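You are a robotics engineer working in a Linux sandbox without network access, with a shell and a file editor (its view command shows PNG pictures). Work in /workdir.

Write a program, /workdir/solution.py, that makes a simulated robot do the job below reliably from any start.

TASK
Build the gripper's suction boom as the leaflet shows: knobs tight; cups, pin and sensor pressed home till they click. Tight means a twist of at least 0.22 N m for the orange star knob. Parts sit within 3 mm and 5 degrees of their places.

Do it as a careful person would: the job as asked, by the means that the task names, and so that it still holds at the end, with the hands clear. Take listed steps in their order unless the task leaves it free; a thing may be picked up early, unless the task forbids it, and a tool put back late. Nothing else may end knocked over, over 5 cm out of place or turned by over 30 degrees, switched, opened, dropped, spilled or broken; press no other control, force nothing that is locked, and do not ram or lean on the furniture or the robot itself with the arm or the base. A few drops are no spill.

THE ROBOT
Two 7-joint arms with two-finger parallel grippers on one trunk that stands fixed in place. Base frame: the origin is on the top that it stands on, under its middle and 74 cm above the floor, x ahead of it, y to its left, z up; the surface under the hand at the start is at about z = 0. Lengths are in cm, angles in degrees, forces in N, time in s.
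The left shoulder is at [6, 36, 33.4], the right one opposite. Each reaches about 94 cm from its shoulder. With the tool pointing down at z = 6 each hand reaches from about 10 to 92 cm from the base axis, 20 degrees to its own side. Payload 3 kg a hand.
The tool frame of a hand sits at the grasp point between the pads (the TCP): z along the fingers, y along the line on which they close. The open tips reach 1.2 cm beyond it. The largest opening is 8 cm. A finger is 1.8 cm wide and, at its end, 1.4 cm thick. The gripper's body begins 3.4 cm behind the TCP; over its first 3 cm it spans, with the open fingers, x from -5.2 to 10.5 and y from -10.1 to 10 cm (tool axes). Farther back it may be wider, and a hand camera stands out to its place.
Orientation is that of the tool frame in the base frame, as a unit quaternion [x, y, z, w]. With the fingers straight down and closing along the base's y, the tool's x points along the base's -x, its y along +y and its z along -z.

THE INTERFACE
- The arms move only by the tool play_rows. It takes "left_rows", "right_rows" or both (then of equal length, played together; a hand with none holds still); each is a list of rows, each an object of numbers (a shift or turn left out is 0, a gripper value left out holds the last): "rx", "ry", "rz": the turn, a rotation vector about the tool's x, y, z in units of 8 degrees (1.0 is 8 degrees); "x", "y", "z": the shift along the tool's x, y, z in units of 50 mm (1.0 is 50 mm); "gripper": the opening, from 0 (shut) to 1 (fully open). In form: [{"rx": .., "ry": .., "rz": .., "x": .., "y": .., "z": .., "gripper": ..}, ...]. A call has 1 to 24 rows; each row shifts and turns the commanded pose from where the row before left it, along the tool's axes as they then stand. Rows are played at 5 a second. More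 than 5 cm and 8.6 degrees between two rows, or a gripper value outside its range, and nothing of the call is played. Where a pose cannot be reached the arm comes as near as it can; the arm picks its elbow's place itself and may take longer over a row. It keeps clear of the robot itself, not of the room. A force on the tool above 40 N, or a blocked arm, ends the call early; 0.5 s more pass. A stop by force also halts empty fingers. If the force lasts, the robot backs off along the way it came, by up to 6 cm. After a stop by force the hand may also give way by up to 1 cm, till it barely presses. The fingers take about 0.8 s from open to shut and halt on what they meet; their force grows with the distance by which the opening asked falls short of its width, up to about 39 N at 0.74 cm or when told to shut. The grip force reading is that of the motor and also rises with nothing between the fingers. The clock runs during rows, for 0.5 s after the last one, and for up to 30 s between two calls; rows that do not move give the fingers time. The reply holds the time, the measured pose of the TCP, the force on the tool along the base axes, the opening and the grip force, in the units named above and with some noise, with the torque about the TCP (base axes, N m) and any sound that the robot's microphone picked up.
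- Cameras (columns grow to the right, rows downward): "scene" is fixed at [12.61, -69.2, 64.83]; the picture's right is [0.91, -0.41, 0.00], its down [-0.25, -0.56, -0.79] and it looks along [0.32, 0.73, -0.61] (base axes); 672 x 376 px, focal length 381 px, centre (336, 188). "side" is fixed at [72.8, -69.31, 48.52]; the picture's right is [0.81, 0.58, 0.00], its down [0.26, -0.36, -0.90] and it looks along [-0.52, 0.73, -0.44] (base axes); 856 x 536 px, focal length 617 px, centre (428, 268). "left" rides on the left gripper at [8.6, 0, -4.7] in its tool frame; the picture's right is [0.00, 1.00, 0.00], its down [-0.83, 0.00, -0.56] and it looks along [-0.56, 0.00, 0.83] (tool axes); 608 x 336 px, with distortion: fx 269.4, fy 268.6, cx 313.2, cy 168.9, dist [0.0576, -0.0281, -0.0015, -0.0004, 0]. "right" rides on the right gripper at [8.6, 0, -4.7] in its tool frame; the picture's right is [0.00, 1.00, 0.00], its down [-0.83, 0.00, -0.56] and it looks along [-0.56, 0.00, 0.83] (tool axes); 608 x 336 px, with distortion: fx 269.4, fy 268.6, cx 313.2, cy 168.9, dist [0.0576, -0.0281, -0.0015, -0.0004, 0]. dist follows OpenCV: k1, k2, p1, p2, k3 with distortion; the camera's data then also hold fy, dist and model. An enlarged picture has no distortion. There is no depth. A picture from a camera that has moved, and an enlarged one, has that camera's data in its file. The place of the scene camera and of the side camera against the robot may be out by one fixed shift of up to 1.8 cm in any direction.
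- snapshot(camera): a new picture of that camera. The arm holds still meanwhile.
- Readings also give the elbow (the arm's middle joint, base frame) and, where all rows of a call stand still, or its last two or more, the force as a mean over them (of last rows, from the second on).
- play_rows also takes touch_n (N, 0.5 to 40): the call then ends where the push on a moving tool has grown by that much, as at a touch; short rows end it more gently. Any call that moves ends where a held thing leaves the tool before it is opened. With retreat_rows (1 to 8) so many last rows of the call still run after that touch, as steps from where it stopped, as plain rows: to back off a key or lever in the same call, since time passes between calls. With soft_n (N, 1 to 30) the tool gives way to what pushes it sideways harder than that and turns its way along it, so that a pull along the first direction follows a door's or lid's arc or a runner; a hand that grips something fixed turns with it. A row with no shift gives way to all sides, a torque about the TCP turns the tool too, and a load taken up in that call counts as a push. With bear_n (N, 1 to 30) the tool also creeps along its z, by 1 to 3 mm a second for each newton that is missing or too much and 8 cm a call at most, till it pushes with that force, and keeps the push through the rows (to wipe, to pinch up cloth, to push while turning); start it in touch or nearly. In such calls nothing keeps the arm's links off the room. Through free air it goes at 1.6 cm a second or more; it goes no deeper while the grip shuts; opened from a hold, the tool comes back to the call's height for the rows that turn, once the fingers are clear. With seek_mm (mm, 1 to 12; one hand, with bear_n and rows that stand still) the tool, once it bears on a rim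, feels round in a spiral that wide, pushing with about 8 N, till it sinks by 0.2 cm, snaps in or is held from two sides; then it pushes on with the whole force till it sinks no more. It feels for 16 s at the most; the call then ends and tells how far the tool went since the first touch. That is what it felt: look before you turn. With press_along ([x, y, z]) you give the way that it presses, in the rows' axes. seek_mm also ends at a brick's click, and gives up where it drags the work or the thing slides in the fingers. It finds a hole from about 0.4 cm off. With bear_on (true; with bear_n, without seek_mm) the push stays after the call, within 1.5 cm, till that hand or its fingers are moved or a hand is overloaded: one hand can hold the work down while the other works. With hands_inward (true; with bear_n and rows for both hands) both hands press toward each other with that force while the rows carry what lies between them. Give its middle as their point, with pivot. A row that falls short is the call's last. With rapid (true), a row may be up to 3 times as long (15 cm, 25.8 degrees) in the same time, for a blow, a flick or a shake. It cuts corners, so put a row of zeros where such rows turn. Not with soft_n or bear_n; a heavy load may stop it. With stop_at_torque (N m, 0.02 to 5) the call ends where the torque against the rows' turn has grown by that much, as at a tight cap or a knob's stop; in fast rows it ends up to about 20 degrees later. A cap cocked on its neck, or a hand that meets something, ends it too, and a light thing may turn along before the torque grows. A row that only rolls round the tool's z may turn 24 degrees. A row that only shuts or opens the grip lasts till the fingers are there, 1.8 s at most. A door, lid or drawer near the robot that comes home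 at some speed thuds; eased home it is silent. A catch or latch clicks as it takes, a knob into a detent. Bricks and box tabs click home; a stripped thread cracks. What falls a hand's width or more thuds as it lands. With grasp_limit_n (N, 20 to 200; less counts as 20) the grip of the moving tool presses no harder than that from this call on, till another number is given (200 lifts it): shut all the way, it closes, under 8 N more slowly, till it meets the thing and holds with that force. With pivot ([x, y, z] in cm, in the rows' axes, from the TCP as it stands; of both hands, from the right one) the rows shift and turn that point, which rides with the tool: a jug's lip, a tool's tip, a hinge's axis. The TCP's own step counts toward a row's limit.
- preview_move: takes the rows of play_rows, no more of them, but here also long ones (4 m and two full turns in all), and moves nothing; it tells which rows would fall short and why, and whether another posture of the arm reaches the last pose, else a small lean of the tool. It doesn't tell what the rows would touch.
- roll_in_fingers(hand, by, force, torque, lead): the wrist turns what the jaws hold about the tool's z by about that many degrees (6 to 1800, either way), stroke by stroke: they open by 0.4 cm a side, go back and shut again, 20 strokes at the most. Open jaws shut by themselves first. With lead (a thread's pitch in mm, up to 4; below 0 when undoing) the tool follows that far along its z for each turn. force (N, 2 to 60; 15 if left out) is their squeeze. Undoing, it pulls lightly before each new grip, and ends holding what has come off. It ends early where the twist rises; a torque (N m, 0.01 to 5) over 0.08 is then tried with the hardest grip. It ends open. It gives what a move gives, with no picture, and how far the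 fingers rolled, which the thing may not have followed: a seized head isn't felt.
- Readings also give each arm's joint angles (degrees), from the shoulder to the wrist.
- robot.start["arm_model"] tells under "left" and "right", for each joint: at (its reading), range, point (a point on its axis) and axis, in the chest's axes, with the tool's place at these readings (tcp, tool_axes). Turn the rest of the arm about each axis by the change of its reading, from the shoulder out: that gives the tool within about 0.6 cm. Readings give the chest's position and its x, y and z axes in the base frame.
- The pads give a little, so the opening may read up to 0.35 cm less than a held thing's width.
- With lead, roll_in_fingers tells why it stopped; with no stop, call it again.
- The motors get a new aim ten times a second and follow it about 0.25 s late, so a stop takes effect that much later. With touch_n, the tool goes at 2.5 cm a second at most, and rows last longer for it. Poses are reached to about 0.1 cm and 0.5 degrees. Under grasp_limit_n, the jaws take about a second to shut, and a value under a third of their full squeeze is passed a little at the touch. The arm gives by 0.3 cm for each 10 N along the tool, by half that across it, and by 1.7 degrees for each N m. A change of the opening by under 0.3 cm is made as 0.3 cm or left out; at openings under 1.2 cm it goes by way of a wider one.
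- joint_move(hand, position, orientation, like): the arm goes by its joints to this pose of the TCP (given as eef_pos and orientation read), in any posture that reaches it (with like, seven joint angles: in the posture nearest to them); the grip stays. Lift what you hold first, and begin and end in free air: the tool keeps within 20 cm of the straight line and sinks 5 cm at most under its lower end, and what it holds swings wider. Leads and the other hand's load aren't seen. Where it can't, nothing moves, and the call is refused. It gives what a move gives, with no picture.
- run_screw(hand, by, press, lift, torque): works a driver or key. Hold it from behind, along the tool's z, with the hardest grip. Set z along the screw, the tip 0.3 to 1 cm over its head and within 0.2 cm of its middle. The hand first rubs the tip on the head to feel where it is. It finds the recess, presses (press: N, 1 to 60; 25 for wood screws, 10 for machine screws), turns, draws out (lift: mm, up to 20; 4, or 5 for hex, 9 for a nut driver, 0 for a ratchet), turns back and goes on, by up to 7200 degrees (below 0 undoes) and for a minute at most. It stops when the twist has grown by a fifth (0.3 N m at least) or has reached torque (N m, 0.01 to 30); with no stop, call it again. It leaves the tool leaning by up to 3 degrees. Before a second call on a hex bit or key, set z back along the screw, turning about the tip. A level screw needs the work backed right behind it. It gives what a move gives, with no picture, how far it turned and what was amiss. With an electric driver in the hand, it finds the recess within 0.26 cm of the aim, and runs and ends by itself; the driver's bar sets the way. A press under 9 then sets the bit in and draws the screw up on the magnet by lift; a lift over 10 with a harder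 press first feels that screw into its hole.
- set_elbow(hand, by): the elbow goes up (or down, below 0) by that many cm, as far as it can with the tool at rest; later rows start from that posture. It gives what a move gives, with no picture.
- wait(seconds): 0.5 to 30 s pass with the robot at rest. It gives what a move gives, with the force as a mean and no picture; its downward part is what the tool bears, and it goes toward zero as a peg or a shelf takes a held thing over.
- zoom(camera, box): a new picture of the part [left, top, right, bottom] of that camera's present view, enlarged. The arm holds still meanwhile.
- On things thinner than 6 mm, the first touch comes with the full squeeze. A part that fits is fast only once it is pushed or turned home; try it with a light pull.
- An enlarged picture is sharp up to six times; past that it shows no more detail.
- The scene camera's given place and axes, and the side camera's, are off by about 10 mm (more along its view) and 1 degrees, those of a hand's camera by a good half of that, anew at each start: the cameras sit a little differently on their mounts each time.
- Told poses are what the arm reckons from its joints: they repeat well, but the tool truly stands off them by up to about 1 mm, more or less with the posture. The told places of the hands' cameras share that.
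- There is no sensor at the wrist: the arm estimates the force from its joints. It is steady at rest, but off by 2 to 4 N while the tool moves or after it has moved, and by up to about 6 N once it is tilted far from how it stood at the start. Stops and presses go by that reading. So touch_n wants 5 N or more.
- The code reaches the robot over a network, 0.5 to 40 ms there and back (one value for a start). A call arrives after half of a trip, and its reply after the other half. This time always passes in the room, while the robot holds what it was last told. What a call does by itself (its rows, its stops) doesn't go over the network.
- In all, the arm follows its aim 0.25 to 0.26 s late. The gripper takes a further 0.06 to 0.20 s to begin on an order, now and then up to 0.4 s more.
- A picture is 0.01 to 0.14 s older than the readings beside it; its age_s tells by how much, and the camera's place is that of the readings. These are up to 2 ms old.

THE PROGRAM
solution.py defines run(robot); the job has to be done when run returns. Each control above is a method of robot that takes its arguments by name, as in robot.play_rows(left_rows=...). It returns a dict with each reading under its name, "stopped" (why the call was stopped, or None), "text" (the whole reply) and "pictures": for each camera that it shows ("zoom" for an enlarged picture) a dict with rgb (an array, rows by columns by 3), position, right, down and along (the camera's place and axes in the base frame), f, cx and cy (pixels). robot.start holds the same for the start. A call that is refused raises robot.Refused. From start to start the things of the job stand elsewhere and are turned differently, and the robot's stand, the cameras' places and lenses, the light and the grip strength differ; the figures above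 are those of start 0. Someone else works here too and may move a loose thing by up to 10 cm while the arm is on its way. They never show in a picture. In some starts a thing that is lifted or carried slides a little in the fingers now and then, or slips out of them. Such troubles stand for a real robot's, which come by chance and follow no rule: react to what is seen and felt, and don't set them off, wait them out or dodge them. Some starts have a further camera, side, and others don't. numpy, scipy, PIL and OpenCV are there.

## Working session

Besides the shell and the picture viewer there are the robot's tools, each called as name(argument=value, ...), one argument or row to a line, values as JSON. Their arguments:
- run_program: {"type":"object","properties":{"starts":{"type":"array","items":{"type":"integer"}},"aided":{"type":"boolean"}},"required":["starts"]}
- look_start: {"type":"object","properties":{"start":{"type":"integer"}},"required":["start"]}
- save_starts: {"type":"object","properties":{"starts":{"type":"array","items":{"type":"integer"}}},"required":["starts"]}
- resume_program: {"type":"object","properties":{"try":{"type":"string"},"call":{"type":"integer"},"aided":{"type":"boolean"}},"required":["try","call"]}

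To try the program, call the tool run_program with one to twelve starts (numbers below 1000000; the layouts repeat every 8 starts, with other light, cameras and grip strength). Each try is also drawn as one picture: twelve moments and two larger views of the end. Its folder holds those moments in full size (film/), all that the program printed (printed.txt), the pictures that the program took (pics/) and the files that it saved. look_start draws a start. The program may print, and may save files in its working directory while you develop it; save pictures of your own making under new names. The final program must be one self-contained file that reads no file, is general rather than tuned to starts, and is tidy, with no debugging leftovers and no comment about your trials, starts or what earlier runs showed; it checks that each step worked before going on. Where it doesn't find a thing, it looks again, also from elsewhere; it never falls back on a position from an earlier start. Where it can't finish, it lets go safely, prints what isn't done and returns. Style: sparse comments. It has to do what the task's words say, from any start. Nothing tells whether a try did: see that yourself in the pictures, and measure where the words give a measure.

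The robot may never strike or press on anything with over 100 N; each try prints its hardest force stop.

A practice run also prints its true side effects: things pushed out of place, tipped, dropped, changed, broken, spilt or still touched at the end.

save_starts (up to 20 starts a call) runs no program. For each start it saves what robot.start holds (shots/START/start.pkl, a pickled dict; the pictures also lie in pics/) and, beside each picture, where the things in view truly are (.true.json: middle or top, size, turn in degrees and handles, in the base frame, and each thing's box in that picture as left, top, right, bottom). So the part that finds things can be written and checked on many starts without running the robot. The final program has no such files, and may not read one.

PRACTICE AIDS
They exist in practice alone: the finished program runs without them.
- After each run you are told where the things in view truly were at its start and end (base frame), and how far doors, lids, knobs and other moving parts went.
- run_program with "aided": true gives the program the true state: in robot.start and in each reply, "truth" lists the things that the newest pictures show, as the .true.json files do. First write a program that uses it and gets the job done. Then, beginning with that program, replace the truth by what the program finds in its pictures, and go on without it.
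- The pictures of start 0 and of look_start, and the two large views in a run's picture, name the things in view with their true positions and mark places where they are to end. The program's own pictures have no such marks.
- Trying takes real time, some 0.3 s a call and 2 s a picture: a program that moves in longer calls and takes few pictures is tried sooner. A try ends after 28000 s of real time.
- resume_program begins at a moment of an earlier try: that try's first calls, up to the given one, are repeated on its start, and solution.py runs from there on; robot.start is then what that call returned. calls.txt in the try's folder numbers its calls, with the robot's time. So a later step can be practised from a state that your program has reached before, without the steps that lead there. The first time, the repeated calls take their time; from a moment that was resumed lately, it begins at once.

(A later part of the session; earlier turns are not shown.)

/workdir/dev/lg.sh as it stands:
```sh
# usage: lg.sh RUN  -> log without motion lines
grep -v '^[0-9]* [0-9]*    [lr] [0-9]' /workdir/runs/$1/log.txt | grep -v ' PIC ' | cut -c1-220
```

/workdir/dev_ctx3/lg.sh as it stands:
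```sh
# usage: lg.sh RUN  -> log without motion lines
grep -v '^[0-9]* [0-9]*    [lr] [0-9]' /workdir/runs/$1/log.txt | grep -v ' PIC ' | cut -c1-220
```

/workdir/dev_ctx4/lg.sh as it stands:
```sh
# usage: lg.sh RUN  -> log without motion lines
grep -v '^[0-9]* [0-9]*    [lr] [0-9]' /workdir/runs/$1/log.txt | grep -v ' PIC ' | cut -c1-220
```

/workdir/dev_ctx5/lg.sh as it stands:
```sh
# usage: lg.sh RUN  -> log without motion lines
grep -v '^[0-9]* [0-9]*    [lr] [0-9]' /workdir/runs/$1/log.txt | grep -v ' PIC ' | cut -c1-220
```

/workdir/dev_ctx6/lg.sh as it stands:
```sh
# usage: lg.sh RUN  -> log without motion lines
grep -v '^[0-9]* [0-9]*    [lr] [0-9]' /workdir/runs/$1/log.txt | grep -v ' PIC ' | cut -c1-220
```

run_program(
  starts=[3,5,14,15,16,17,18,19,20,21,22,25],
  aided=true,
)

```text
start 3: the program ran to its end; ended at 1132 s after 718 calls; force stops 0; side effects: none; picture: runs/030_start3/film.png
truly, at the start (base frame, cm): black cup arm middle [30.3, 40.5, 3.7], turned -93.0 degrees; yellow stem spring middle [46.1, 37.7, 1.7], turned -50.0 degrees; black cup arm middle [25.5, 50.2, 3.7], turned -94.0 degrees; yellow stem spring middle [34.1, 46.9, 1.7], turned -63.0 degrees; black cup arm middle [31.4, 58.1, 3.7], turned -64.0 degrees; yellow stem spring middle [40.6, 54.6, 1.7], turned -107.0 degrees; red locator block middle [15.3, -15.1, 1.5], turned -105.0 degrees; blue bellows cup middle [43.0, -9.0, 2.9], turned -90.0 degrees; blue bellows cup middle [43.0, -17.0, 2.9], turned -90.0 degrees; blue bellows cup middle [43.0, -25.0, 2.9], turned -90.0 degrees; tall locating pin middle [26.0, -27.0, 5.6], turned -90.0 degrees; orange-tipped sensor middle [32.0, -27.0, 4.6], turned -90.0 degrees; orange star knob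 middle [35.3, 24.3, 1.2], turned -90.0 degrees; orange star knob middle [42.4, 26.4, 1.2], turned -52.0 degrees; orange star knob middle [45.8, 20.2, 1.2], turned -69.0 degrees; orange star knob middle [46.4, 10.3, 1.2], turned -108.0 degrees
truly, at the end (base frame, cm): black cup arm middle [30.3, 40.5, 3.7], turned -93.0 degrees; yellow stem spring middle [46.1, 37.7, 1.7], turned -50.0 degrees; black cup arm middle [27.7, -3.5, 8.9], turned 90.0 degrees; yellow stem spring middle [34.1, 46.9, 1.7], turned -63.0 degrees; black cup arm middle [41.8, 2.3, 1.8], turned 121.0 degrees; yellow stem spring middle [25.1, -3.5, 9.9], turned 133.0 degrees; red locator block middle [30.0, 7.5, 6.7], turned 90.0 degrees; blue bellows cup middle [43.0, -9.0, 2.9], turned -90.0 degrees; blue bellows cup middle [43.0, -17.0, 2.9], turned -90.0 degrees; blue bellows cup middle [25.0, -3.5, 13.7], turned -41.0 degrees; tall locating pin middle [35.1, 7.5, 12.2], turned -60.0 degrees; orange-tipped sensor middle [25.0, 7.6, 11.2], turned -60.0 degrees; orange star knob middle [30.0, -3.5, 9.4], turned 85.0 degrees; orange star knob middle [42.4, 26.4, 1.2], turned -52.0 degrees; orange star knob middle [30.0, 7.5, 9.4], turned -154.0 degrees; orange star knob middle [16.1, 9.0, 1.2], turned -1.0 degrees
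skipped ('arm', 3)
skipped ('arm', 4)
done

start 5: the program ran to its end; ended at 1568 s after 962 calls; force stops 0; side effects: none; picture: runs/030_start5/film.png
truly, at the start (base frame, cm): black cup arm middle [17.7, 21.8, 3.7], turned -59.0 degrees; yellow stem spring middle [39.2, 21.0, 1.7], turned -70.0 degrees; black cup arm middle [30.6, 22.5, 3.7], turned -90.0 degrees; yellow stem spring middle [45.6, 18.6, 1.7], turned -88.0 degrees; black cup arm middle [35.7, 40.3, 3.7], turned -96.0 degrees; yellow stem spring middle [32.1, 34.8, 1.7], turned -59.0 degrees; red locator block middle [28.1, -38.5, 1.5], turned -96.0 degrees; blue bellows cup middle [43.0, -29.0, 2.9], turned -90.0 degrees; blue bellows cup middle [43.0, -37.0, 2.9], turned -90.0 degrees; blue bellows cup middle [43.0, -45.0, 2.9], turned -90.0 degrees; tall locating pin middle [26.0, -47.0, 5.6], turned -90.0 degrees; orange-tipped sensor middle [32.0, -47.0, 4.6], turned -90.0 degrees; orange star knob middle [41.5, 12.4, 1.2], turned -113.0 degrees; orange star knob middle [37.1, -4.5, 1.2], turned -93.0 degrees; orange star knob middle [43.2, 2.2, 1.2], turned -56.0 degrees; orange star knob middle [43.5, -9.4, 1.2], turned -110.0 degrees
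truly, at the end (base frame, cm): black cup arm middle [51.3, 16.1, 1.8], turned 103.0 degrees; yellow stem spring middle [25.0, -12.4, 9.9], turned 155.0 degrees; black cup arm middle [27.7, -12.4, 8.9], turned 90.0 degrees; yellow stem spring middle [42.3, 19.3, 1.0], turned 111.0 degrees; black cup arm middle [32.3, 9.5, 8.9], turned -90.0 degrees; yellow stem spring middle [35.0, 9.5, 9.9], turned -90.0 degrees; red locator block middle [30.0, -1.5, 6.7], turned -90.0 degrees; blue bellows cup middle [35.0, 9.5, 13.7], turned -44.0 degrees; blue bellows cup middle [25.0, -12.4, 13.7], turned -45.0 degrees; blue bellows cup middle [43.0, -45.0, 2.9], turned -90.0 degrees; tall locating pin middle [25.1, -1.5, 12.2], turned 28.0 degrees; orange-tipped sensor middle [35.0, -1.5, 11.2], turned -14.0 degrees; orange star knob middle [41.5, 12.4, 1.2], turned -113.0 degrees; orange star knob middle [30.0, -1.5, 9.4], turned -44.0 degrees; orange star knob middle [30.0, -12.5, 9.4], turned 88.0 degrees; orange star knob middle [30.0, 9.5, 9.4], turned -148.0 degrees
skipped ('arm', 4)
done

start 14: the program ran to its end; ended at 1917 s after 1149 calls; force stops 2, the hardest at 40 N; side effects: none; picture: runs/030_start14/film.png
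truly, at the start (base frame, cm): black cup arm middle [17.4, 19.3, 3.7], turned -123.0 degrees; yellow stem spring middle [43.0, 18.6, 1.7], turned -92.0 degrees; black cup arm middle [30.5, 23.6, 3.7], turned -68.0 degrees; yellow stem spring middle [46.7, 27.1, 1.7], turned -101.0 degrees; black cup arm middle [31.8, 34.4, 3.7], turned -79.0 degrees; yellow stem spring middle [51.8, 28.9, 1.7], turned -115.0 degrees; red locator block middle [32.3, -33.4, 1.5], turned -88.0 degrees; blue bellows cup middle [43.0, -29.0, 2.9], turned -90.0 degrees; blue bellows cup middle [43.0, -37.0, 2.9], turned -90.0 degrees; blue bellows cup middle [43.0, -45.0, 2.9], turned -90.0 degrees; tall locating pin middle [26.0, -47.0, 5.6], turned -90.0 degrees; orange-tipped sensor middle [32.0, -47.0, 4.6], turned -90.0 degrees; orange star knob middle [34.1, -3.4, 1.2], turned -84.0 degrees; orange star knob middle [42.3, 6.7, 1.2], turned -87.0 degrees; orange star knob middle [39.9, -6.1, 1.2], turned -92.0 degrees; orange star knob middle [45.7, -5.9, 1.2], turned -115.0 degrees
truly, at the end (base frame, cm): black cup arm middle [32.3, -23.5, 8.9], turned -90.0 degrees; yellow stem spring middle [35.0, -23.5, 9.9], turned -122.0 degrees; black cup arm middle [32.3, 9.6, 8.9], turned -90.0 degrees; yellow stem spring middle [25.1, -12.6, 9.9], turned -178.0 degrees; black cup arm middle [27.7, -12.6, 8.9], turned 90.0 degrees; yellow stem spring middle [35.0, 9.5, 9.9], turned -129.0 degrees; red locator block middle [30.0, -1.5, 6.7], turned -90.0 degrees; blue bellows cup middle [35.0, -23.5, 13.7], turned -150.0 degrees; blue bellows cup middle [25.0, -12.6, 13.7], turned -45.0 degrees; blue bellows cup middle [35.0, 9.6, 13.7], turned -30.0 degrees; tall locating pin middle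 [25.0, -1.5, 12.2], turned 28.0 degrees; orange-tipped sensor middle [35.0, -1.5, 11.2], turned -14.0 degrees; orange star knob middle [30.0, 9.5, 9.4], turned -93.0 degrees; orange star knob middle [30.0, -12.5, 9.4], turned -153.0 degrees; orange star knob middle [30.0, -23.5, 9.4], turned -146.0 degrees; orange star knob middle [30.0, -1.5, 9.4], turned -18.0 degrees
done

start 15: the program ran to its end; ended at 63 s after 50 calls; force stops 0; side effects: none; picture: runs/030_start15/film.png
truly, at the start (base frame, cm): black cup arm middle [21.7, 30.0, 3.7], turned -91.0 degrees; yellow stem spring middle [38.8, 27.3, 1.7], turned -87.0 degrees; black cup arm middle [25.1, 39.1, 3.7], turned -93.0 degrees; yellow stem spring middle [49.7, 36.0, 1.7], turned -117.0 degrees; black cup arm middle [31.6, 46.8, 3.7], turned -64.0 degrees; yellow stem spring middle [47.1, 30.5, 1.7], turned -76.0 degrees; red locator block middle [28.5, -27.2, 1.5], turned -68.0 degrees; blue bellows cup middle [43.0, -19.0, 2.9], turned -90.0 degrees; blue bellows cup middle [43.0, -27.0, 2.9], turned -90.0 degrees; blue bellows cup middle [43.0, -35.0, 2.9], turned -90.0 degrees; tall locating pin middle [26.0, -37.0, 5.6], turned -90.0 degrees; orange-tipped sensor middle [32.0, -37.0, 4.6], turned -90.0 degrees; orange star knob middle [42.2, 22.7, 1.2], turned -82.0 degrees; orange star knob middle [33.6, 14.2, 1.2], turned -71.0 degrees; orange star knob middle [36.4, 7.8, 1.2], turned -97.0 degrees; orange star knob middle [36.8, -7.4, 1.2], turned -116.0 degrees
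truly, at the end (base frame, cm): black cup arm middle [21.7, 30.0, 3.7], turned -91.0 degrees; yellow stem spring middle [38.8, 27.3, 1.7], turned -87.0 degrees; black cup arm middle [25.1, 39.1, 3.7], turned -93.0 degrees; yellow stem spring middle [49.7, 36.0, 1.7], turned -117.0 degrees; black cup arm middle [31.6, 46.8, 3.7], turned -64.0 degrees; yellow stem spring middle [47.1, 30.5, 1.7], turned -76.0 degrees; red locator block middle [28.5, -27.2, 1.5], turned -68.0 degrees; blue bellows cup middle [43.0, -19.0, 2.9], turned -90.0 degrees; blue bellows cup middle [43.0, -27.0, 2.9], turned -90.0 degrees; blue bellows cup middle [43.0, -35.0, 2.9], turned -90.0 degrees; tall locating pin middle [26.0, -37.0, 5.6], turned -90.0 degrees; orange-tipped sensor middle [32.0, -37.0, 4.6], turned -90.0 degrees; orange star knob middle [42.2, 22.7, 1.2], turned -82.0 degrees; orange star knob middle [33.6, 14.2, 1.2], turned -71.0 degrees; orange star knob middle [36.4, 7.8, 1.2], turned -97.0 degrees; orange star knob middle [36.8, -7.4, 1.2], turned -116.0 degrees
failed: Trouble('the right camera could not be calibrated')

start 16: the program ran to its end; ended at 1680 s after 1032 calls; force stops 1, the hardest at 40 N; side effects: none; picture: runs/030_start16/film.png
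truly, at the start (base frame, cm): black cup arm middle [29.5, 30.5, 3.7], turned -88.0 degrees; yellow stem spring middle [41.3, 29.7, 1.7], turned -90.0 degrees; black cup arm middle [29.9, 38.3, 3.7], turned -87.0 degrees; yellow stem spring middle [40.6, 36.3, 1.7], turned -73.0 degrees; black cup arm middle [40.3, 50.4, 3.7], turned -60.0 degrees; yellow stem spring middle [44.6, 39.7, 1.7], turned -78.0 degrees; red locator block middle [26.0, -28.3, 1.5], turned -91.0 degrees; blue bellows cup middle [43.0, -19.0, 2.9], turned -90.0 degrees; blue bellows cup middle [43.0, -27.0, 2.9], turned -90.0 degrees; blue bellows cup middle [43.0, -35.0, 2.9], turned -90.0 degrees; tall locating pin middle [26.0, -37.0, 5.6], turned -90.0 degrees; orange-tipped sensor middle [32.0, -37.0, 4.6], turned -90.0 degrees; orange star knob middle [45.7, 20.9, 1.2], turned -68.0 degrees; orange star knob middle [38.1, -1.1, 1.2], turned -70.0 degrees; orange star knob middle [38.9, 16.4, 1.2], turned -90.0 degrees; orange star knob middle [47.0, 9.4, 1.2], turned -112.0 degrees
truly, at the end (base frame, cm): black cup arm middle [32.4, -13.5, 8.8], turned -90.0 degrees; yellow stem spring middle [35.2, -13.5, 9.7], turned -90.0 degrees; black cup arm middle [27.7, -2.5, 8.9], turned 90.0 degrees; yellow stem spring middle [25.0, -2.5, 9.9], turned -162.0 degrees; black cup arm middle [32.3, 19.5, 8.9], turned -90.0 degrees; yellow stem spring middle [35.1, 19.4, 9.9], turned -108.0 degrees; red locator block middle [30.0, 8.5, 6.7], turned -90.0 degrees; blue bellows cup middle [35.4, -13.5, 13.5], turned -135.0 degrees; blue bellows cup middle [25.0, -2.5, 13.7], turned -75.0 degrees; blue bellows cup middle [35.0, 19.4, 13.7], turned -23.0 degrees; tall locating pin middle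 [25.0, 8.6, 12.2], turned -60.0 degrees; orange-tipped sensor middle [32.0, -37.0, 4.6], turned -91.0 degrees; orange star knob middle [30.0, 19.5, 9.4], turned 35.0 degrees; orange star knob middle [35.1, -10.3, 1.2], turned -68.0 degrees; orange star knob middle [30.0, 8.5, 9.4], turned -33.0 degrees; orange star knob middle [30.0, -2.5, 9.4], turned 70.0 degrees
skipped ('knob', 4)
skipped ('sensor', 2)
done

start 17: the program ran to its end; ended at 1846 s after 1323 calls; force stops 0; side effects: none; picture: runs/030_start17/film.png
truly, at the start (base frame, cm): black cup arm middle [26.8, 48.5, 3.7], turned -79.0 degrees; yellow stem spring middle [35.2, 40.4, 1.7], turned -66.0 degrees; black cup arm middle [12.0, 51.4, 3.7], turned -98.0 degrees; yellow stem spring middle [35.3, 46.1, 1.7], turned -71.0 degrees; black cup arm middle [20.0, 60.3, 3.7], turned -61.0 degrees; yellow stem spring middle [35.6, 60.7, 1.7], turned -94.0 degrees; red locator block middle [24.0, -10.5, 1.5], turned -114.0 degrees; blue bellows cup middle [38.0, -4.0, 2.9], turned -90.0 degrees; blue bellows cup middle [38.0, -12.0, 2.9], turned -90.0 degrees; blue bellows cup middle [38.0, -20.0, 2.9], turned -90.0 degrees; tall locating pin middle [21.0, -22.0, 5.6], turned -90.0 degrees; orange-tipped sensor middle [27.0, -22.0, 4.6], turned -90.0 degrees; orange star knob middle [39.1, 33.3, 1.2], turned -100.0 degrees; orange star knob middle [29.1, 15.1, 1.2], turned -127.0 degrees; orange star knob middle [32.4, 31.9, 1.2], turned -70.0 degrees; orange star knob middle [32.4, 5.8, 1.2], turned -121.0 degrees
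truly, at the end (base frame, cm): black cup arm middle [22.7, 12.4, 8.9], turned 90.0 degrees; yellow stem spring middle [30.2, 1.4, 9.7], turned -170.0 degrees; black cup arm middle [27.4, 1.4, 8.8], turned -90.0 degrees; yellow stem spring middle [20.0, 12.4, 9.9], turned -115.0 degrees; black cup arm middle [27.3, 34.5, 8.9], turned -90.0 degrees; yellow stem spring middle [30.0, 34.5, 9.9], turned -125.0 degrees; red locator block middle [25.0, 23.6, 6.7], turned -90.0 degrees; blue bellows cup middle [30.4, 1.4, 13.5], turned -120.0 degrees; blue bellows cup middle [20.0, 12.4, 13.7], turned -60.0 degrees; blue bellows cup middle [30.0, 34.5, 13.7], turned 29.0 degrees; tall locating pin middle [20.0, 23.6, 12.2], turned -135.0 degrees; orange-tipped sensor middle [30.0, 23.6, 11.2], turned -61.0 degrees; orange star knob middle [25.0, 12.5, 9.4], turned 142.0 degrees; orange star knob middle [28.5, 16.3, 1.2], turned -117.0 degrees; orange star knob middle [25.0, 23.5, 9.4], turned -149.0 degrees; orange star knob middle [25.0, 34.5, 9.4], turned 70.0 degrees
skipped ('knob', 4)
done

start 18: the program ran to its end; ended at 1860 s after 1100 calls; force stops 0; side effects: none; picture: runs/030_start18/film.png
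truly, at the start (base frame, cm): black cup arm middle [29.2, 33.1, 3.7], turned -96.0 degrees; yellow stem spring middle [50.0, 24.2, 1.7], turned -117.0 degrees; black cup arm middle [24.5, 40.8, 3.7], turned -93.0 degrees; yellow stem spring middle [48.3, 33.0, 1.7], turned -63.0 degrees; black cup arm middle [34.3, 49.0, 3.7], turned -103.0 degrees; yellow stem spring middle [47.5, 42.1, 1.7], turned -62.0 degrees; red locator block middle [28.7, -28.5, 1.5], turned -85.0 degrees; blue bellows cup middle [43.0, -19.0, 2.9], turned -90.0 degrees; blue bellows cup middle [43.0, -27.0, 2.9], turned -90.0 degrees; blue bellows cup middle [43.0, -35.0, 2.9], turned -90.0 degrees; tall locating pin middle [26.0, -37.0, 5.6], turned -90.0 degrees; orange-tipped sensor middle [32.0, -37.0, 4.6], turned -90.0 degrees; orange star knob middle [36.7, 9.4, 1.2], turned -123.0 degrees; orange star knob middle [44.0, 12.4, 1.2], turned -106.0 degrees; orange star knob middle [38.8, 0.6, 1.2], turned -110.0 degrees; orange star knob middle [36.6, -7.3, 1.2], turned -126.0 degrees
truly, at the end (base frame, cm): black cup arm middle [32.3, -13.6, 8.9], turned -90.0 degrees; yellow stem spring middle [35.1, -13.5, 9.9], turned 138.0 degrees; black cup arm middle [27.7, -2.5, 8.9], turned 90.0 degrees; yellow stem spring middle [35.1, 19.5, 9.9], turned -63.0 degrees; black cup arm middle [32.4, 19.5, 8.9], turned -90.0 degrees; yellow stem spring middle [25.0, -2.6, 9.9], turned -167.0 degrees; red locator block middle [30.0, 8.6, 6.7], turned -91.0 degrees; blue bellows cup middle [35.0, -13.6, 13.7], turned -135.0 degrees; blue bellows cup middle [25.0, -2.5, 13.7], turned -75.0 degrees; blue bellows cup middle [35.1, 19.5, 13.7], turned -30.0 degrees; tall locating pin middle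 [25.0, 8.6, 12.2], turned 29.0 degrees; orange-tipped sensor middle [35.0, 8.5, 11.2], turned -15.0 degrees; orange star knob middle [30.0, -2.5, 9.4], turned 103.0 degrees; orange star knob middle [30.0, 8.5, 9.4], turned 83.0 degrees; orange star knob middle [30.0, -13.5, 9.4], turned -160.0 degrees; orange star knob middle [30.0, 19.5, 9.4], turned 135.0 degrees
done

start 19: the program ran to its end; ended at 1841 s after 1121 calls; force stops 0; side effects: none; picture: runs/030_start19/film.png
truly, at the start (base frame, cm): black cup arm middle [30.3, 40.5, 3.7], turned -93.0 degrees; yellow stem spring middle [46.1, 37.7, 1.7], turned -50.0 degrees; black cup arm middle [25.5, 50.2, 3.7], turned -94.0 degrees; yellow stem spring middle [34.1, 46.9, 1.7], turned -63.0 degrees; black cup arm middle [31.4, 58.1, 3.7], turned -64.0 degrees; yellow stem spring middle [40.6, 54.6, 1.7], turned -107.0 degrees; red locator block middle [15.3, -15.1, 1.5], turned -105.0 degrees; blue bellows cup middle [43.0, -9.0, 2.9], turned -90.0 degrees; blue bellows cup middle [43.0, -17.0, 2.9], turned -90.0 degrees; blue bellows cup middle [43.0, -25.0, 2.9], turned -90.0 degrees; tall locating pin middle [26.0, -27.0, 5.6], turned -90.0 degrees; orange-tipped sensor middle [32.0, -27.0, 4.6], turned -90.0 degrees; orange star knob middle [35.3, 24.3, 1.2], turned -90.0 degrees; orange star knob middle [42.4, 26.4, 1.2], turned -52.0 degrees; orange star knob middle [45.8, 20.2, 1.2], turned -69.0 degrees; orange star knob middle [46.4, 10.3, 1.2], turned -108.0 degrees
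truly, at the end (base frame, cm): black cup arm middle [32.3, -3.5, 8.9], turned -90.0 degrees; yellow stem spring middle [25.1, 7.5, 9.9], turned -156.0 degrees; black cup arm middle [27.7, 7.5, 8.9], turned 90.0 degrees; yellow stem spring middle [35.0, -3.5, 9.9], turned -138.0 degrees; black cup arm middle [32.3, 29.5, 8.9], turned -90.0 degrees; yellow stem spring middle [35.1, 29.5, 9.9], turned -138.0 degrees; red locator block middle [30.0, 18.6, 6.7], turned -90.0 degrees; blue bellows cup middle [35.0, -3.5, 13.7], turned -135.0 degrees; blue bellows cup middle [25.0, 7.5, 13.7], turned -105.0 degrees; blue bellows cup middle [35.0, 29.5, 13.7], turned -74.0 degrees; tall locating pin middle [25.0, 18.6, 12.2], turned -152.0 degrees; orange-tipped sensor middle [35.0, 18.6, 11.2], turned -15.0 degrees; orange star knob middle [30.0, 18.5, 9.4], turned -151.0 degrees; orange star knob middle [30.0, -3.5, 9.4], turned -110.0 degrees; orange star knob middle [30.0, 7.5, 9.4], turned 38.0 degrees; orange star knob middle [30.0, 29.5, 9.4], turned 26.0 degrees
done

start 20: the program ran to its end; ended at 1913 s after 1196 calls; force stops 0; side effects: sb sensor on the floor; picture: runs/030_start20/film.png
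truly, at the start (base frame, cm): black cup arm middle [25.9, 38.2, 3.7], turned -96.0 degrees; yellow stem spring middle [42.8, 29.1, 1.7], turned -74.0 degrees; black cup arm middle [29.2, 44.0, 3.7], turned -90.0 degrees; yellow stem spring middle [35.6, 35.2, 1.7], turned -80.0 degrees; black cup arm middle [19.2, 49.9, 3.7], turned -97.0 degrees; yellow stem spring middle [40.9, 38.5, 1.7], turned -127.0 degrees; red locator block middle [26.1, -22.2, 1.5], turned -111.0 degrees; blue bellows cup middle [43.0, -14.0, 2.9], turned -90.0 degrees; blue bellows cup middle [43.0, -22.0, 2.9], turned -90.0 degrees; blue bellows cup middle [43.0, -30.0, 2.9], turned -90.0 degrees; tall locating pin middle [26.0, -32.0, 5.6], turned -90.0 degrees; orange-tipped sensor middle [32.0, -32.0, 4.6], turned -90.0 degrees; orange star knob middle [38.1, 16.6, 1.2], turned -110.0 degrees; orange star knob middle [38.8, 5.2, 1.2], turned -73.0 degrees; orange star knob middle [41.2, 22.8, 1.2], turned -118.0 degrees; orange star knob middle [33.9, -1.9, 1.2], turned -117.0 degrees
truly, at the end (base frame, cm): black cup arm middle [27.7, 2.5, 8.9], turned 90.0 degrees; yellow stem spring middle [35.1, -8.5, 9.9], turned 180.0 degrees; black cup arm middle [32.3, 24.6, 8.9], turned -91.0 degrees; yellow stem spring middle [25.0, 2.5, 9.9], turned -110.0 degrees; black cup arm middle [32.3, -8.4, 8.9], turned -91.0 degrees; yellow stem spring middle [35.0, 24.6, 9.9], turned -143.0 degrees; red locator block middle [30.0, 13.5, 6.7], turned -90.0 degrees; blue bellows cup middle [35.0, -8.5, 13.7], turned -135.0 degrees; blue bellows cup middle [25.0, 2.5, 13.7], turned -75.0 degrees; blue bellows cup middle [35.0, 24.5, 13.7], turned -45.0 degrees; tall locating pin middle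 [26.0, -32.0, 5.6], turned -90.0 degrees; orange-tipped sensor middle [25.1, 34.8, -73.0], turned 69.0 degrees; orange star knob middle [30.0, 2.5, 9.4], turned -99.0 degrees; orange star knob middle [30.0, -8.5, 9.4], turned -160.0 degrees; orange star knob middle [30.0, 13.5, 9.4], turned -39.0 degrees; orange star knob middle [30.0, 24.5, 9.4], turned 141.0 degrees
skipped ('sensor', 2)
failed: ValueError('Number of samples, -70, must be non-negative.')

start 21: the program ran to its end; ended at 2141 s after 1273 calls; force stops 0; side effects: none; picture: runs/030_start21/film.png
truly, at the start (base frame, cm): black cup arm middle [17.7, 21.8, 3.7], turned -59.0 degrees; yellow stem spring middle [39.2, 21.0, 1.7], turned -70.0 degrees; black cup arm middle [30.6, 22.5, 3.7], turned -90.0 degrees; yellow stem spring middle [45.6, 18.6, 1.7], turned -88.0 degrees; black cup arm middle [35.7, 40.3, 3.7], turned -96.0 degrees; yellow stem spring middle [32.1, 34.8, 1.7], turned -59.0 degrees; red locator block middle [28.1, -38.5, 1.5], turned -96.0 degrees; blue bellows cup middle [43.0, -29.0, 2.9], turned -90.0 degrees; blue bellows cup middle [43.0, -37.0, 2.9], turned -90.0 degrees; blue bellows cup middle [43.0, -45.0, 2.9], turned -90.0 degrees; tall locating pin middle [26.0, -47.0, 5.6], turned -90.0 degrees; orange-tipped sensor middle [32.0, -47.0, 4.6], turned -90.0 degrees; orange star knob middle [41.5, 12.4, 1.2], turned -113.0 degrees; orange star knob middle [37.1, -4.5, 1.2], turned -93.0 degrees; orange star knob middle [43.2, 2.2, 1.2], turned -56.0 degrees; orange star knob middle [43.5, -9.4, 1.2], turned -110.0 degrees
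truly, at the end (base frame, cm): black cup arm middle [32.3, -23.6, 8.9], turned -90.0 degrees; yellow stem spring middle [35.1, 9.5, 9.9], turned -24.0 degrees; black cup arm middle [27.7, -12.5, 8.9], turned 90.0 degrees; yellow stem spring middle [44.1, 16.8, 1.0], turned -38.0 degrees; black cup arm middle [32.3, 9.5, 8.9], turned -90.0 degrees; yellow stem spring middle [25.0, -12.5, 9.9], turned 180.0 degrees; red locator block middle [30.0, -1.5, 6.7], turned -90.0 degrees; blue bellows cup middle [35.0, -23.6, 13.7], turned -150.0 degrees; blue bellows cup middle [25.0, -12.5, 13.7], turned -45.0 degrees; blue bellows cup middle [35.0, 9.5, 13.7], turned -30.0 degrees; tall locating pin middle [26.0, -47.0, 5.6], turned -90.0 degrees; orange-tipped sensor middle [35.0, -1.5, 11.2], turned -15.0 degrees; orange star knob middle [30.0, -23.5, 9.4], turned -155.0 degrees; orange star knob middle [30.0, -1.5, 9.4], turned 74.0 degrees; orange star knob middle [30.0, -12.5, 9.4], turned -161.0 degrees; orange star knob middle [30.0, 9.5, 9.4], turned -150.0 degrees
skipped ('knob', 4)
skipped ('spring', 4)
skipped ('pin', 2)
done

start 22: the program ran to its end; ended at 1830 s after 1118 calls; force stops 1, the hardest at 40 N; side effects: none; picture: runs/030_start22/film.png
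truly, at the start (base frame, cm): black cup arm middle [17.4, 19.3, 3.7], turned -123.0 degrees; yellow stem spring middle [43.0, 18.6, 1.7], turned -92.0 degrees; black cup arm middle [30.5, 23.6, 3.7], turned -68.0 degrees; yellow stem spring middle [46.7, 27.1, 1.7], turned -101.0 degrees; black cup arm middle [31.8, 34.4, 3.7], turned -79.0 degrees; yellow stem spring middle [51.8, 28.9, 1.7], turned -115.0 degrees; red locator block middle [32.3, -33.4, 1.5], turned -88.0 degrees; blue bellows cup middle [43.0, -29.0, 2.9], turned -90.0 degrees; blue bellows cup middle [43.0, -37.0, 2.9], turned -90.0 degrees; blue bellows cup middle [43.0, -45.0, 2.9], turned -90.0 degrees; tall locating pin middle [26.0, -47.0, 5.6], turned -90.0 degrees; orange-tipped sensor middle [32.0, -47.0, 4.6], turned -90.0 degrees; orange star knob middle [34.1, -3.4, 1.2], turned -84.0 degrees; orange star knob middle [42.3, 6.7, 1.2], turned -87.0 degrees; orange star knob middle [39.9, -6.1, 1.2], turned -92.0 degrees; orange star knob middle [45.7, -5.9, 1.2], turned -115.0 degrees
truly, at the end (base frame, cm): black cup arm middle [32.3, -23.5, 8.9], turned -90.0 degrees; yellow stem spring middle [34.9, -23.6, 9.9], turned -123.0 degrees; black cup arm middle [32.3, 9.5, 8.9], turned -90.0 degrees; yellow stem spring middle [25.1, -12.6, 9.9], turned -178.0 degrees; black cup arm middle [27.7, -12.6, 8.9], turned 90.0 degrees; yellow stem spring middle [34.9, 9.5, 9.9], turned -130.0 degrees; red locator block middle [30.0, -1.5, 6.7], turned -90.0 degrees; blue bellows cup middle [35.0, -23.5, 13.7], turned -150.0 degrees; blue bellows cup middle [25.0, -12.6, 13.7], turned -45.0 degrees; blue bellows cup middle [35.0, 9.5, 13.7], turned -30.0 degrees; tall locating pin middle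 [25.1, -1.5, 12.2], turned 29.0 degrees; orange-tipped sensor middle [35.0, -1.5, 11.2], turned -14.0 degrees; orange star knob middle [30.0, 9.5, 9.4], turned -94.0 degrees; orange star knob middle [30.0, -12.5, 9.4], turned -152.0 degrees; orange star knob middle [30.0, -23.5, 9.4], turned -152.0 degrees; orange star knob middle [30.0, -1.5, 9.4], turned -18.0 degrees
done

start 25: the program ran to its end; ended at 1892 s after 1300 calls; force stops 0; side effects: none; picture: runs/030_start25/film.png
truly, at the start (base frame, cm): black cup arm middle [26.8, 48.5, 3.7], turned -79.0 degrees; yellow stem spring middle [35.2, 40.4, 1.7], turned -66.0 degrees; black cup arm middle [12.0, 51.4, 3.7], turned -98.0 degrees; yellow stem spring middle [35.3, 46.1, 1.7], turned -71.0 degrees; black cup arm middle [20.0, 60.2, 3.7], turned -61.0 degrees; yellow stem spring middle [35.6, 60.6, 1.7], turned -94.0 degrees; red locator block middle [24.0, -10.5, 1.5], turned -114.0 degrees; blue bellows cup middle [38.0, -4.0, 2.9], turned -90.0 degrees; blue bellows cup middle [38.0, -12.0, 2.9], turned -90.0 degrees; blue bellows cup middle [38.0, -20.0, 2.9], turned -90.0 degrees; tall locating pin middle [21.0, -22.0, 5.6], turned -90.0 degrees; orange-tipped sensor middle [27.0, -22.0, 4.6], turned -90.0 degrees; orange star knob middle [39.1, 33.3, 1.2], turned -100.0 degrees; orange star knob middle [29.1, 15.1, 1.2], turned -127.0 degrees; orange star knob middle [32.4, 31.9, 1.2], turned -70.0 degrees; orange star knob middle [32.4, 5.7, 1.2], turned -121.0 degrees
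truly, at the end (base frame, cm): black cup arm middle [22.7, 12.5, 8.9], turned 90.0 degrees; yellow stem spring middle [30.2, 1.5, 9.7], turned -170.0 degrees; black cup arm middle [27.4, 1.5, 8.8], turned -90.0 degrees; yellow stem spring middle [20.0, 12.4, 9.9], turned -116.0 degrees; black cup arm middle [27.3, 34.6, 8.9], turned -90.0 degrees; yellow stem spring middle [30.0, 34.6, 9.9], turned -125.0 degrees; red locator block middle [25.0, 23.5, 6.7], turned -90.0 degrees; blue bellows cup middle [30.4, 1.5, 13.5], turned -120.0 degrees; blue bellows cup middle [20.0, 12.5, 13.7], turned -60.0 degrees; blue bellows cup middle [30.0, 34.6, 13.7], turned 27.0 degrees; tall locating pin middle [20.1, 23.5, 12.2], turned -148.0 degrees; orange-tipped sensor middle [30.0, 23.6, 11.2], turned -60.0 degrees; orange star knob middle [25.0, 23.5, 9.4], turned -14.0 degrees; orange star knob middle [28.5, 21.9, 1.2], turned -113.0 degrees; orange star knob middle [25.0, 12.5, 9.4], turned -147.0 degrees; orange star knob middle [25.0, 34.5, 9.4], turned 74.0 degrees
skipped ('knob', 4)
done
```

```bash
cd /workdir; for s in 3 5 14 15 16 17 18 19 20 21 22 25; do echo "== $s"; sh dev/lg.sh 030_start$s | grep "TROUBLE\|SLID\|ROUTE\|FALLEN\|^[0-9]* [0-9]* boom\|CAL " | cut -c1-150 | awk '{k=$0; sub(/^[0-9]+ [0-9]+ /,"",k); if (k!=p) print; p=k}' | head -24; done
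```

```text
== 3
29 31 boom [  29.64   12.82    0.   -179.86    0.  ] (0.260529935605777, 0.7142544832986168, 1154.16)
51 64 CAL right 62.553681396110164 [ 0.06  0.37 -0.69] [ 0.11 -0.27  0.06] [  29.98   13.05    0.   -179.99    0.  ]
77 100 CAL left 84.01682689157738 [ 0.56  0.45 -1.53] [-0.59 -0.11  0.21] [  29.99   13.      0.   -179.97    0.  ]
153 247 TROUBLE the left hand was stopped: stopped in row 24 (left hand): the held thing left the tool; the commanded pose is now the measured one
180 276 FALLEN {'name': 'black cup arm', 'centre': [41.8, 2.3, 1.8], 'size': [3.6, 10.2, 7.3], 'yaw': 121.0, 'tilt': 90, 'foot_top_z': [0.0, 3.6]}
221 359 TROUBLE no hand can get at the part
576 1002 SLID
== 5
28 29 boom [29.92 -7.44  0.    0.06  0.  ] (0.3830019187038116, 0.8502959438340659, 1216.3200000000002)
50 61 CAL right 74.16273459745177 [ 0.61  0.32 -0.12] [ 0.38 -0.38  0.06] [30.   -7.05  0.   -0.08  0.  ]
75 96 CAL left 71.75274560222333 [ 0.01  0.37 -0.18] [ 0.21 -0.02  0.16] [30.01 -7.03  0.   -0.01  0.  ]
205 305 TROUBLE the left hand was stopped: stopped in row 9 (left hand): the held thing left the tool; the commanded pose is now the measured one
231 330 FALLEN {'name': 'black cup arm', 'centre': [51.3, 16.1, 1.8], 'size': [3.6, 10.2, 7.3], 'yaw': 103.0, 'tilt': 90, 'foot_top_z': [0.0, 3.6]}
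240 357 FALLEN {'name': 'yellow stem spring', 'centre': [42.3, 19.3, 1.0], 'size': [2.0, 2.0, 3.3], 'yaw': 111.0, 'tilt': 90, 'foot_top_z': [-0.2, 2.2
247 369 TROUBLE no hand can get at the part
574 974 TROUBLE the knob was not gripped
585 994 TROUBLE something has been moved
== 14
28 29 boom [29.39 -7.   -0.    0.28  0.  ] (0.19175904601633637, 0.7351461500599645, 1120.5600000000002)
50 61 CAL right 84.43310800751328 [-0.05  0.16  0.83] [-0.31 -0.19  0.31] [30.01 -7.   -0.   -0.01  0.  ]
75 95 CAL left 68.76638566262348 [ 0.07 -0.03  0.42] [ 0.17  0.17 -0.28] [29.99 -6.99 -0.    0.03  0.  ]
== 15
28 30 boom [29.43  3.33  0.    0.38  0.  ] (0.30412343576059725, 0.7909863352954031, 1122.2400000000002)
50 63 CAL right 0.0 [0. 0. 0.] [0. 0. 0.] [27.18  2.83  0.    0.12  0.  ]
== 16
28 28 boom [30.03  2.9   0.    0.02  0.  ] (0.3344874905053923, 0.7566827109685522, 1214.64)
50 61 CAL right 71.35382509899122 [ 0.14  0.87 -0.2 ] [-0.38  0.78  0.3 ] [29.98  2.97  0.   -0.06  0.  ]
75 96 CAL left 79.59203828157297 [-0.16  0.22 -0.11] [0.44 0.35 0.07] [29.95  3.    0.    0.02  0.  ]
112 173 TROUBLE the knob has been moved
120 190 TROUBLE something has been moved
169 256 TROUBLE the left hand was stopped: stopped in row 4 (left hand): the held thing left the tool; the commanded pose is now the measured one
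748 1294 TROUBLE no hand can get at the part
965 1597 TROUBLE the right hand was stopped: stopped in row 4 (right hand): the held thing left the tool; the commanded pose is now the measured one
993 1626 TROUBLE no hand can get at the part
== 17
28 28 boom [24.58 17.46  0.    0.28  0.  ] (0.40427213888128344, 0.8583120138232321, 1135.1200000000001)
62 64 CAL right 55.93695744360251 [-0.69 -0.27 -0.07] [ 0.61 -0.24  0.25] [25.01 18.04  0.    0.05  0.  ]
111 92 NO ROUTE 0 d0111.pkl
117 105 CAL left 87.58717973396038 [ 0.32  0.37 -0.09] [-0.13  0.21  0.32] [25.   17.99  0.    0.04  0.  ]
156 172 TROUBLE the left hand was stopped: stopped in row 5 (left hand): the held thing left the tool; the commanded pose is now the measured one
544 564 NO ROUTE 0 d0544.pkl
544 564 TROUBLE no free way for the right hand
1053 1467 TROUBLE no hand can get at the part
== 18
28 29 boom [30.27  2.68  0.   -0.23  0.  ] (0.3674615710059474, 0.8253302176793417, 1223.0400000000002)
50 62 CAL right 72.92306913238686 [ 0.08 -0.08 -1.09] [-0.21 -0.54 -0.44] [30.03  3.01  0.   -0.05  0.  ]
75 96 CAL left 80.75884572354076 [ 0.11 -0.34 -0.1 ] [-0.01  0.27 -0.19] [29.97  2.97  0.   -0.08  0.  ]
== 19
28 29 boom [29.99 12.44  0.    0.34  0.  ] (0.3898817036796167, 0.7891886390185768, 1162.5600000000002)
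50 64 CAL right 62.46425388141851 [ 0.55 -0.1  -1.61] [-0.13 -0.03  0.11] [30.05 12.93  0.   -0.15  0.  ]
76 100 CAL left 76.49996175712283 [ 0.47  0.   -0.25] [-0.02 -0.02  0.49] [30.03 12.98  0.   -0.03  0.  ]
387 651 SLID
== 20
28 30 boom [30.14  8.3   0.    0.3   0.  ] (0.2641994600347599, 0.7404621803115111, 1210.16)
50 62 CAL right 64.55788485661623 [-0.36 -0.07  0.53] [ 0.28 -0.14  0.3 ] [29.98  8.    0.   -0.02  0.  ]
75 98 CAL left 81.1499819678894 [ 0.42 -0.14 -1.03] [-0.38 -0.08  0.13] [29.97  8.02  0.    0.06  0.  ]
207 318 TROUBLE the arm was not gripped
1143 1849 TROUBLE the sensor has been moved
1166 1878 TROUBLE the right hand was stopped: stopped in row 11 (right hand): the held thing left the tool; the commanded pose is now the measured one
1194 1908 FALLEN {'name': 'orange-tipped sensor', 'centre': [25.1, 34.8, -73.0], 'size': [2.3, 2.3, 8.1], 'yaw': 69.0, 'tilt': 93, 'foot_top_z': [-74.
1196 1913 TROUBLE no hand can get at the part
== 21
28 30 boom [29.04 -7.08  0.    0.06  0.  ] (0.30230032408249413, 0.7249538717920347, 1116.64)
50 61 CAL right 84.28774152245255 [ 0.03  0.64 -0.13] [-0.53  0.05  0.02] [30.   -7.    0.    0.03  0.  ]
75 96 CAL left 68.64100342360992 [-0.04  0.1  -1.6 ] [ 0.36  0.18 -0.22] [29.97 -7.02  0.   -0.01  0.  ]
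215 328 TROUBLE the left hand was stopped: stopped in row 5 (left hand): the arm was blocked (forearm on something outside); the commanded pose is now
217 338 TROUBLE the left hand was stopped: stopped in row 3 (left hand): the arm was blocked; the commanded pose is now the measured one
219 349 TROUBLE the left hand was stopped: stopped in row 2 (left hand): the arm was blocked; the commanded pose is now the measured one
489 833 TROUBLE the right hand was stopped: stopped in row 7 (right hand): the held thing left the tool; the commanded pose is now the measured one
808 1416 SLID
940 1703 TROUBLE the knob did not come tight
968 1735 TROUBLE no hand can get at the part
1019 1804 TROUBLE the left hand was stopped: stopped in row 4 (left hand): the held thing left the tool; the commanded pose is now the measured one
1045 1829 FALLEN {'name': 'yellow stem spring', 'centre': [44.1, 16.8, 1.0], 'size': [2.0, 2.0, 3.3], 'yaw': -38.0, 'tilt': 90, 'foot_top_z': [-0.4, 2
1087 1900 TROUBLE no hand can get at the part
1230 2085 TROUBLE the pin is not where it was
1258 2114 FALLEN {'name': 'yellow stem spring', 'centre': [44.1, 16.8, 1.0], 'size': [2.0, 2.0, 3.3], 'yaw': -38.0, 'tilt': 90, 'foot_top_z': [-0.4, 2
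1268 2133 TROUBLE no hand can get at the part
== 22
28 30 boom [30.   -7.63  0.    0.15  0.  ] (0.26200586072911985, 0.7658023891007906, 1216.88)
50 62 CAL right 81.73438760997156 [ 0.37 -0.02  0.94] [-0.1   0.83 -0.19] [30.   -6.99  0.    0.01  0.  ]
75 96 CAL left 69.35181786296094 [-0.48 -0.13  0.18] [-0.22  0.43  0.3 ] [29.97 -7.07  0.   -0.04  0.  ]
== 25
29 30 boom [25.08 18.45  0.    0.05  0.  ] (0.2524833023129189, 0.8326952638293259, 1155.2800000000002)
110 49 NO ROUTE 26 d0110.pkl
117 65 CAL right 52.44505490835273 [ 0.12 -0.08  0.33] [-0.64  0.17  0.21] [25.   17.96  0.   -0.02  0.  ]
173 91 NO ROUTE 0 d0173.pkl
177 100 CAL left 86.15168315593495 [-0.48  0.02 -1.13] [0.01 0.07 0.18] [25.   17.96  0.   -0.04  0.  ]
251 220 SLID
703 898 TROUBLE the right hand was stopped: stopped in row 6 (right hand): the held thing left the tool; the commanded pose is now the measured one
732 930 FALLEN {'name': 'orange star knob', 'centre': [28.5, 21.9, 1.2], 'size': [3.4, 3.1, 2.4], 'yaw': -113.0, 'tilt': 180, 'foot_top_z': [0.0, 2.4]
1028 1505 TROUBLE no hand can get at the part
```

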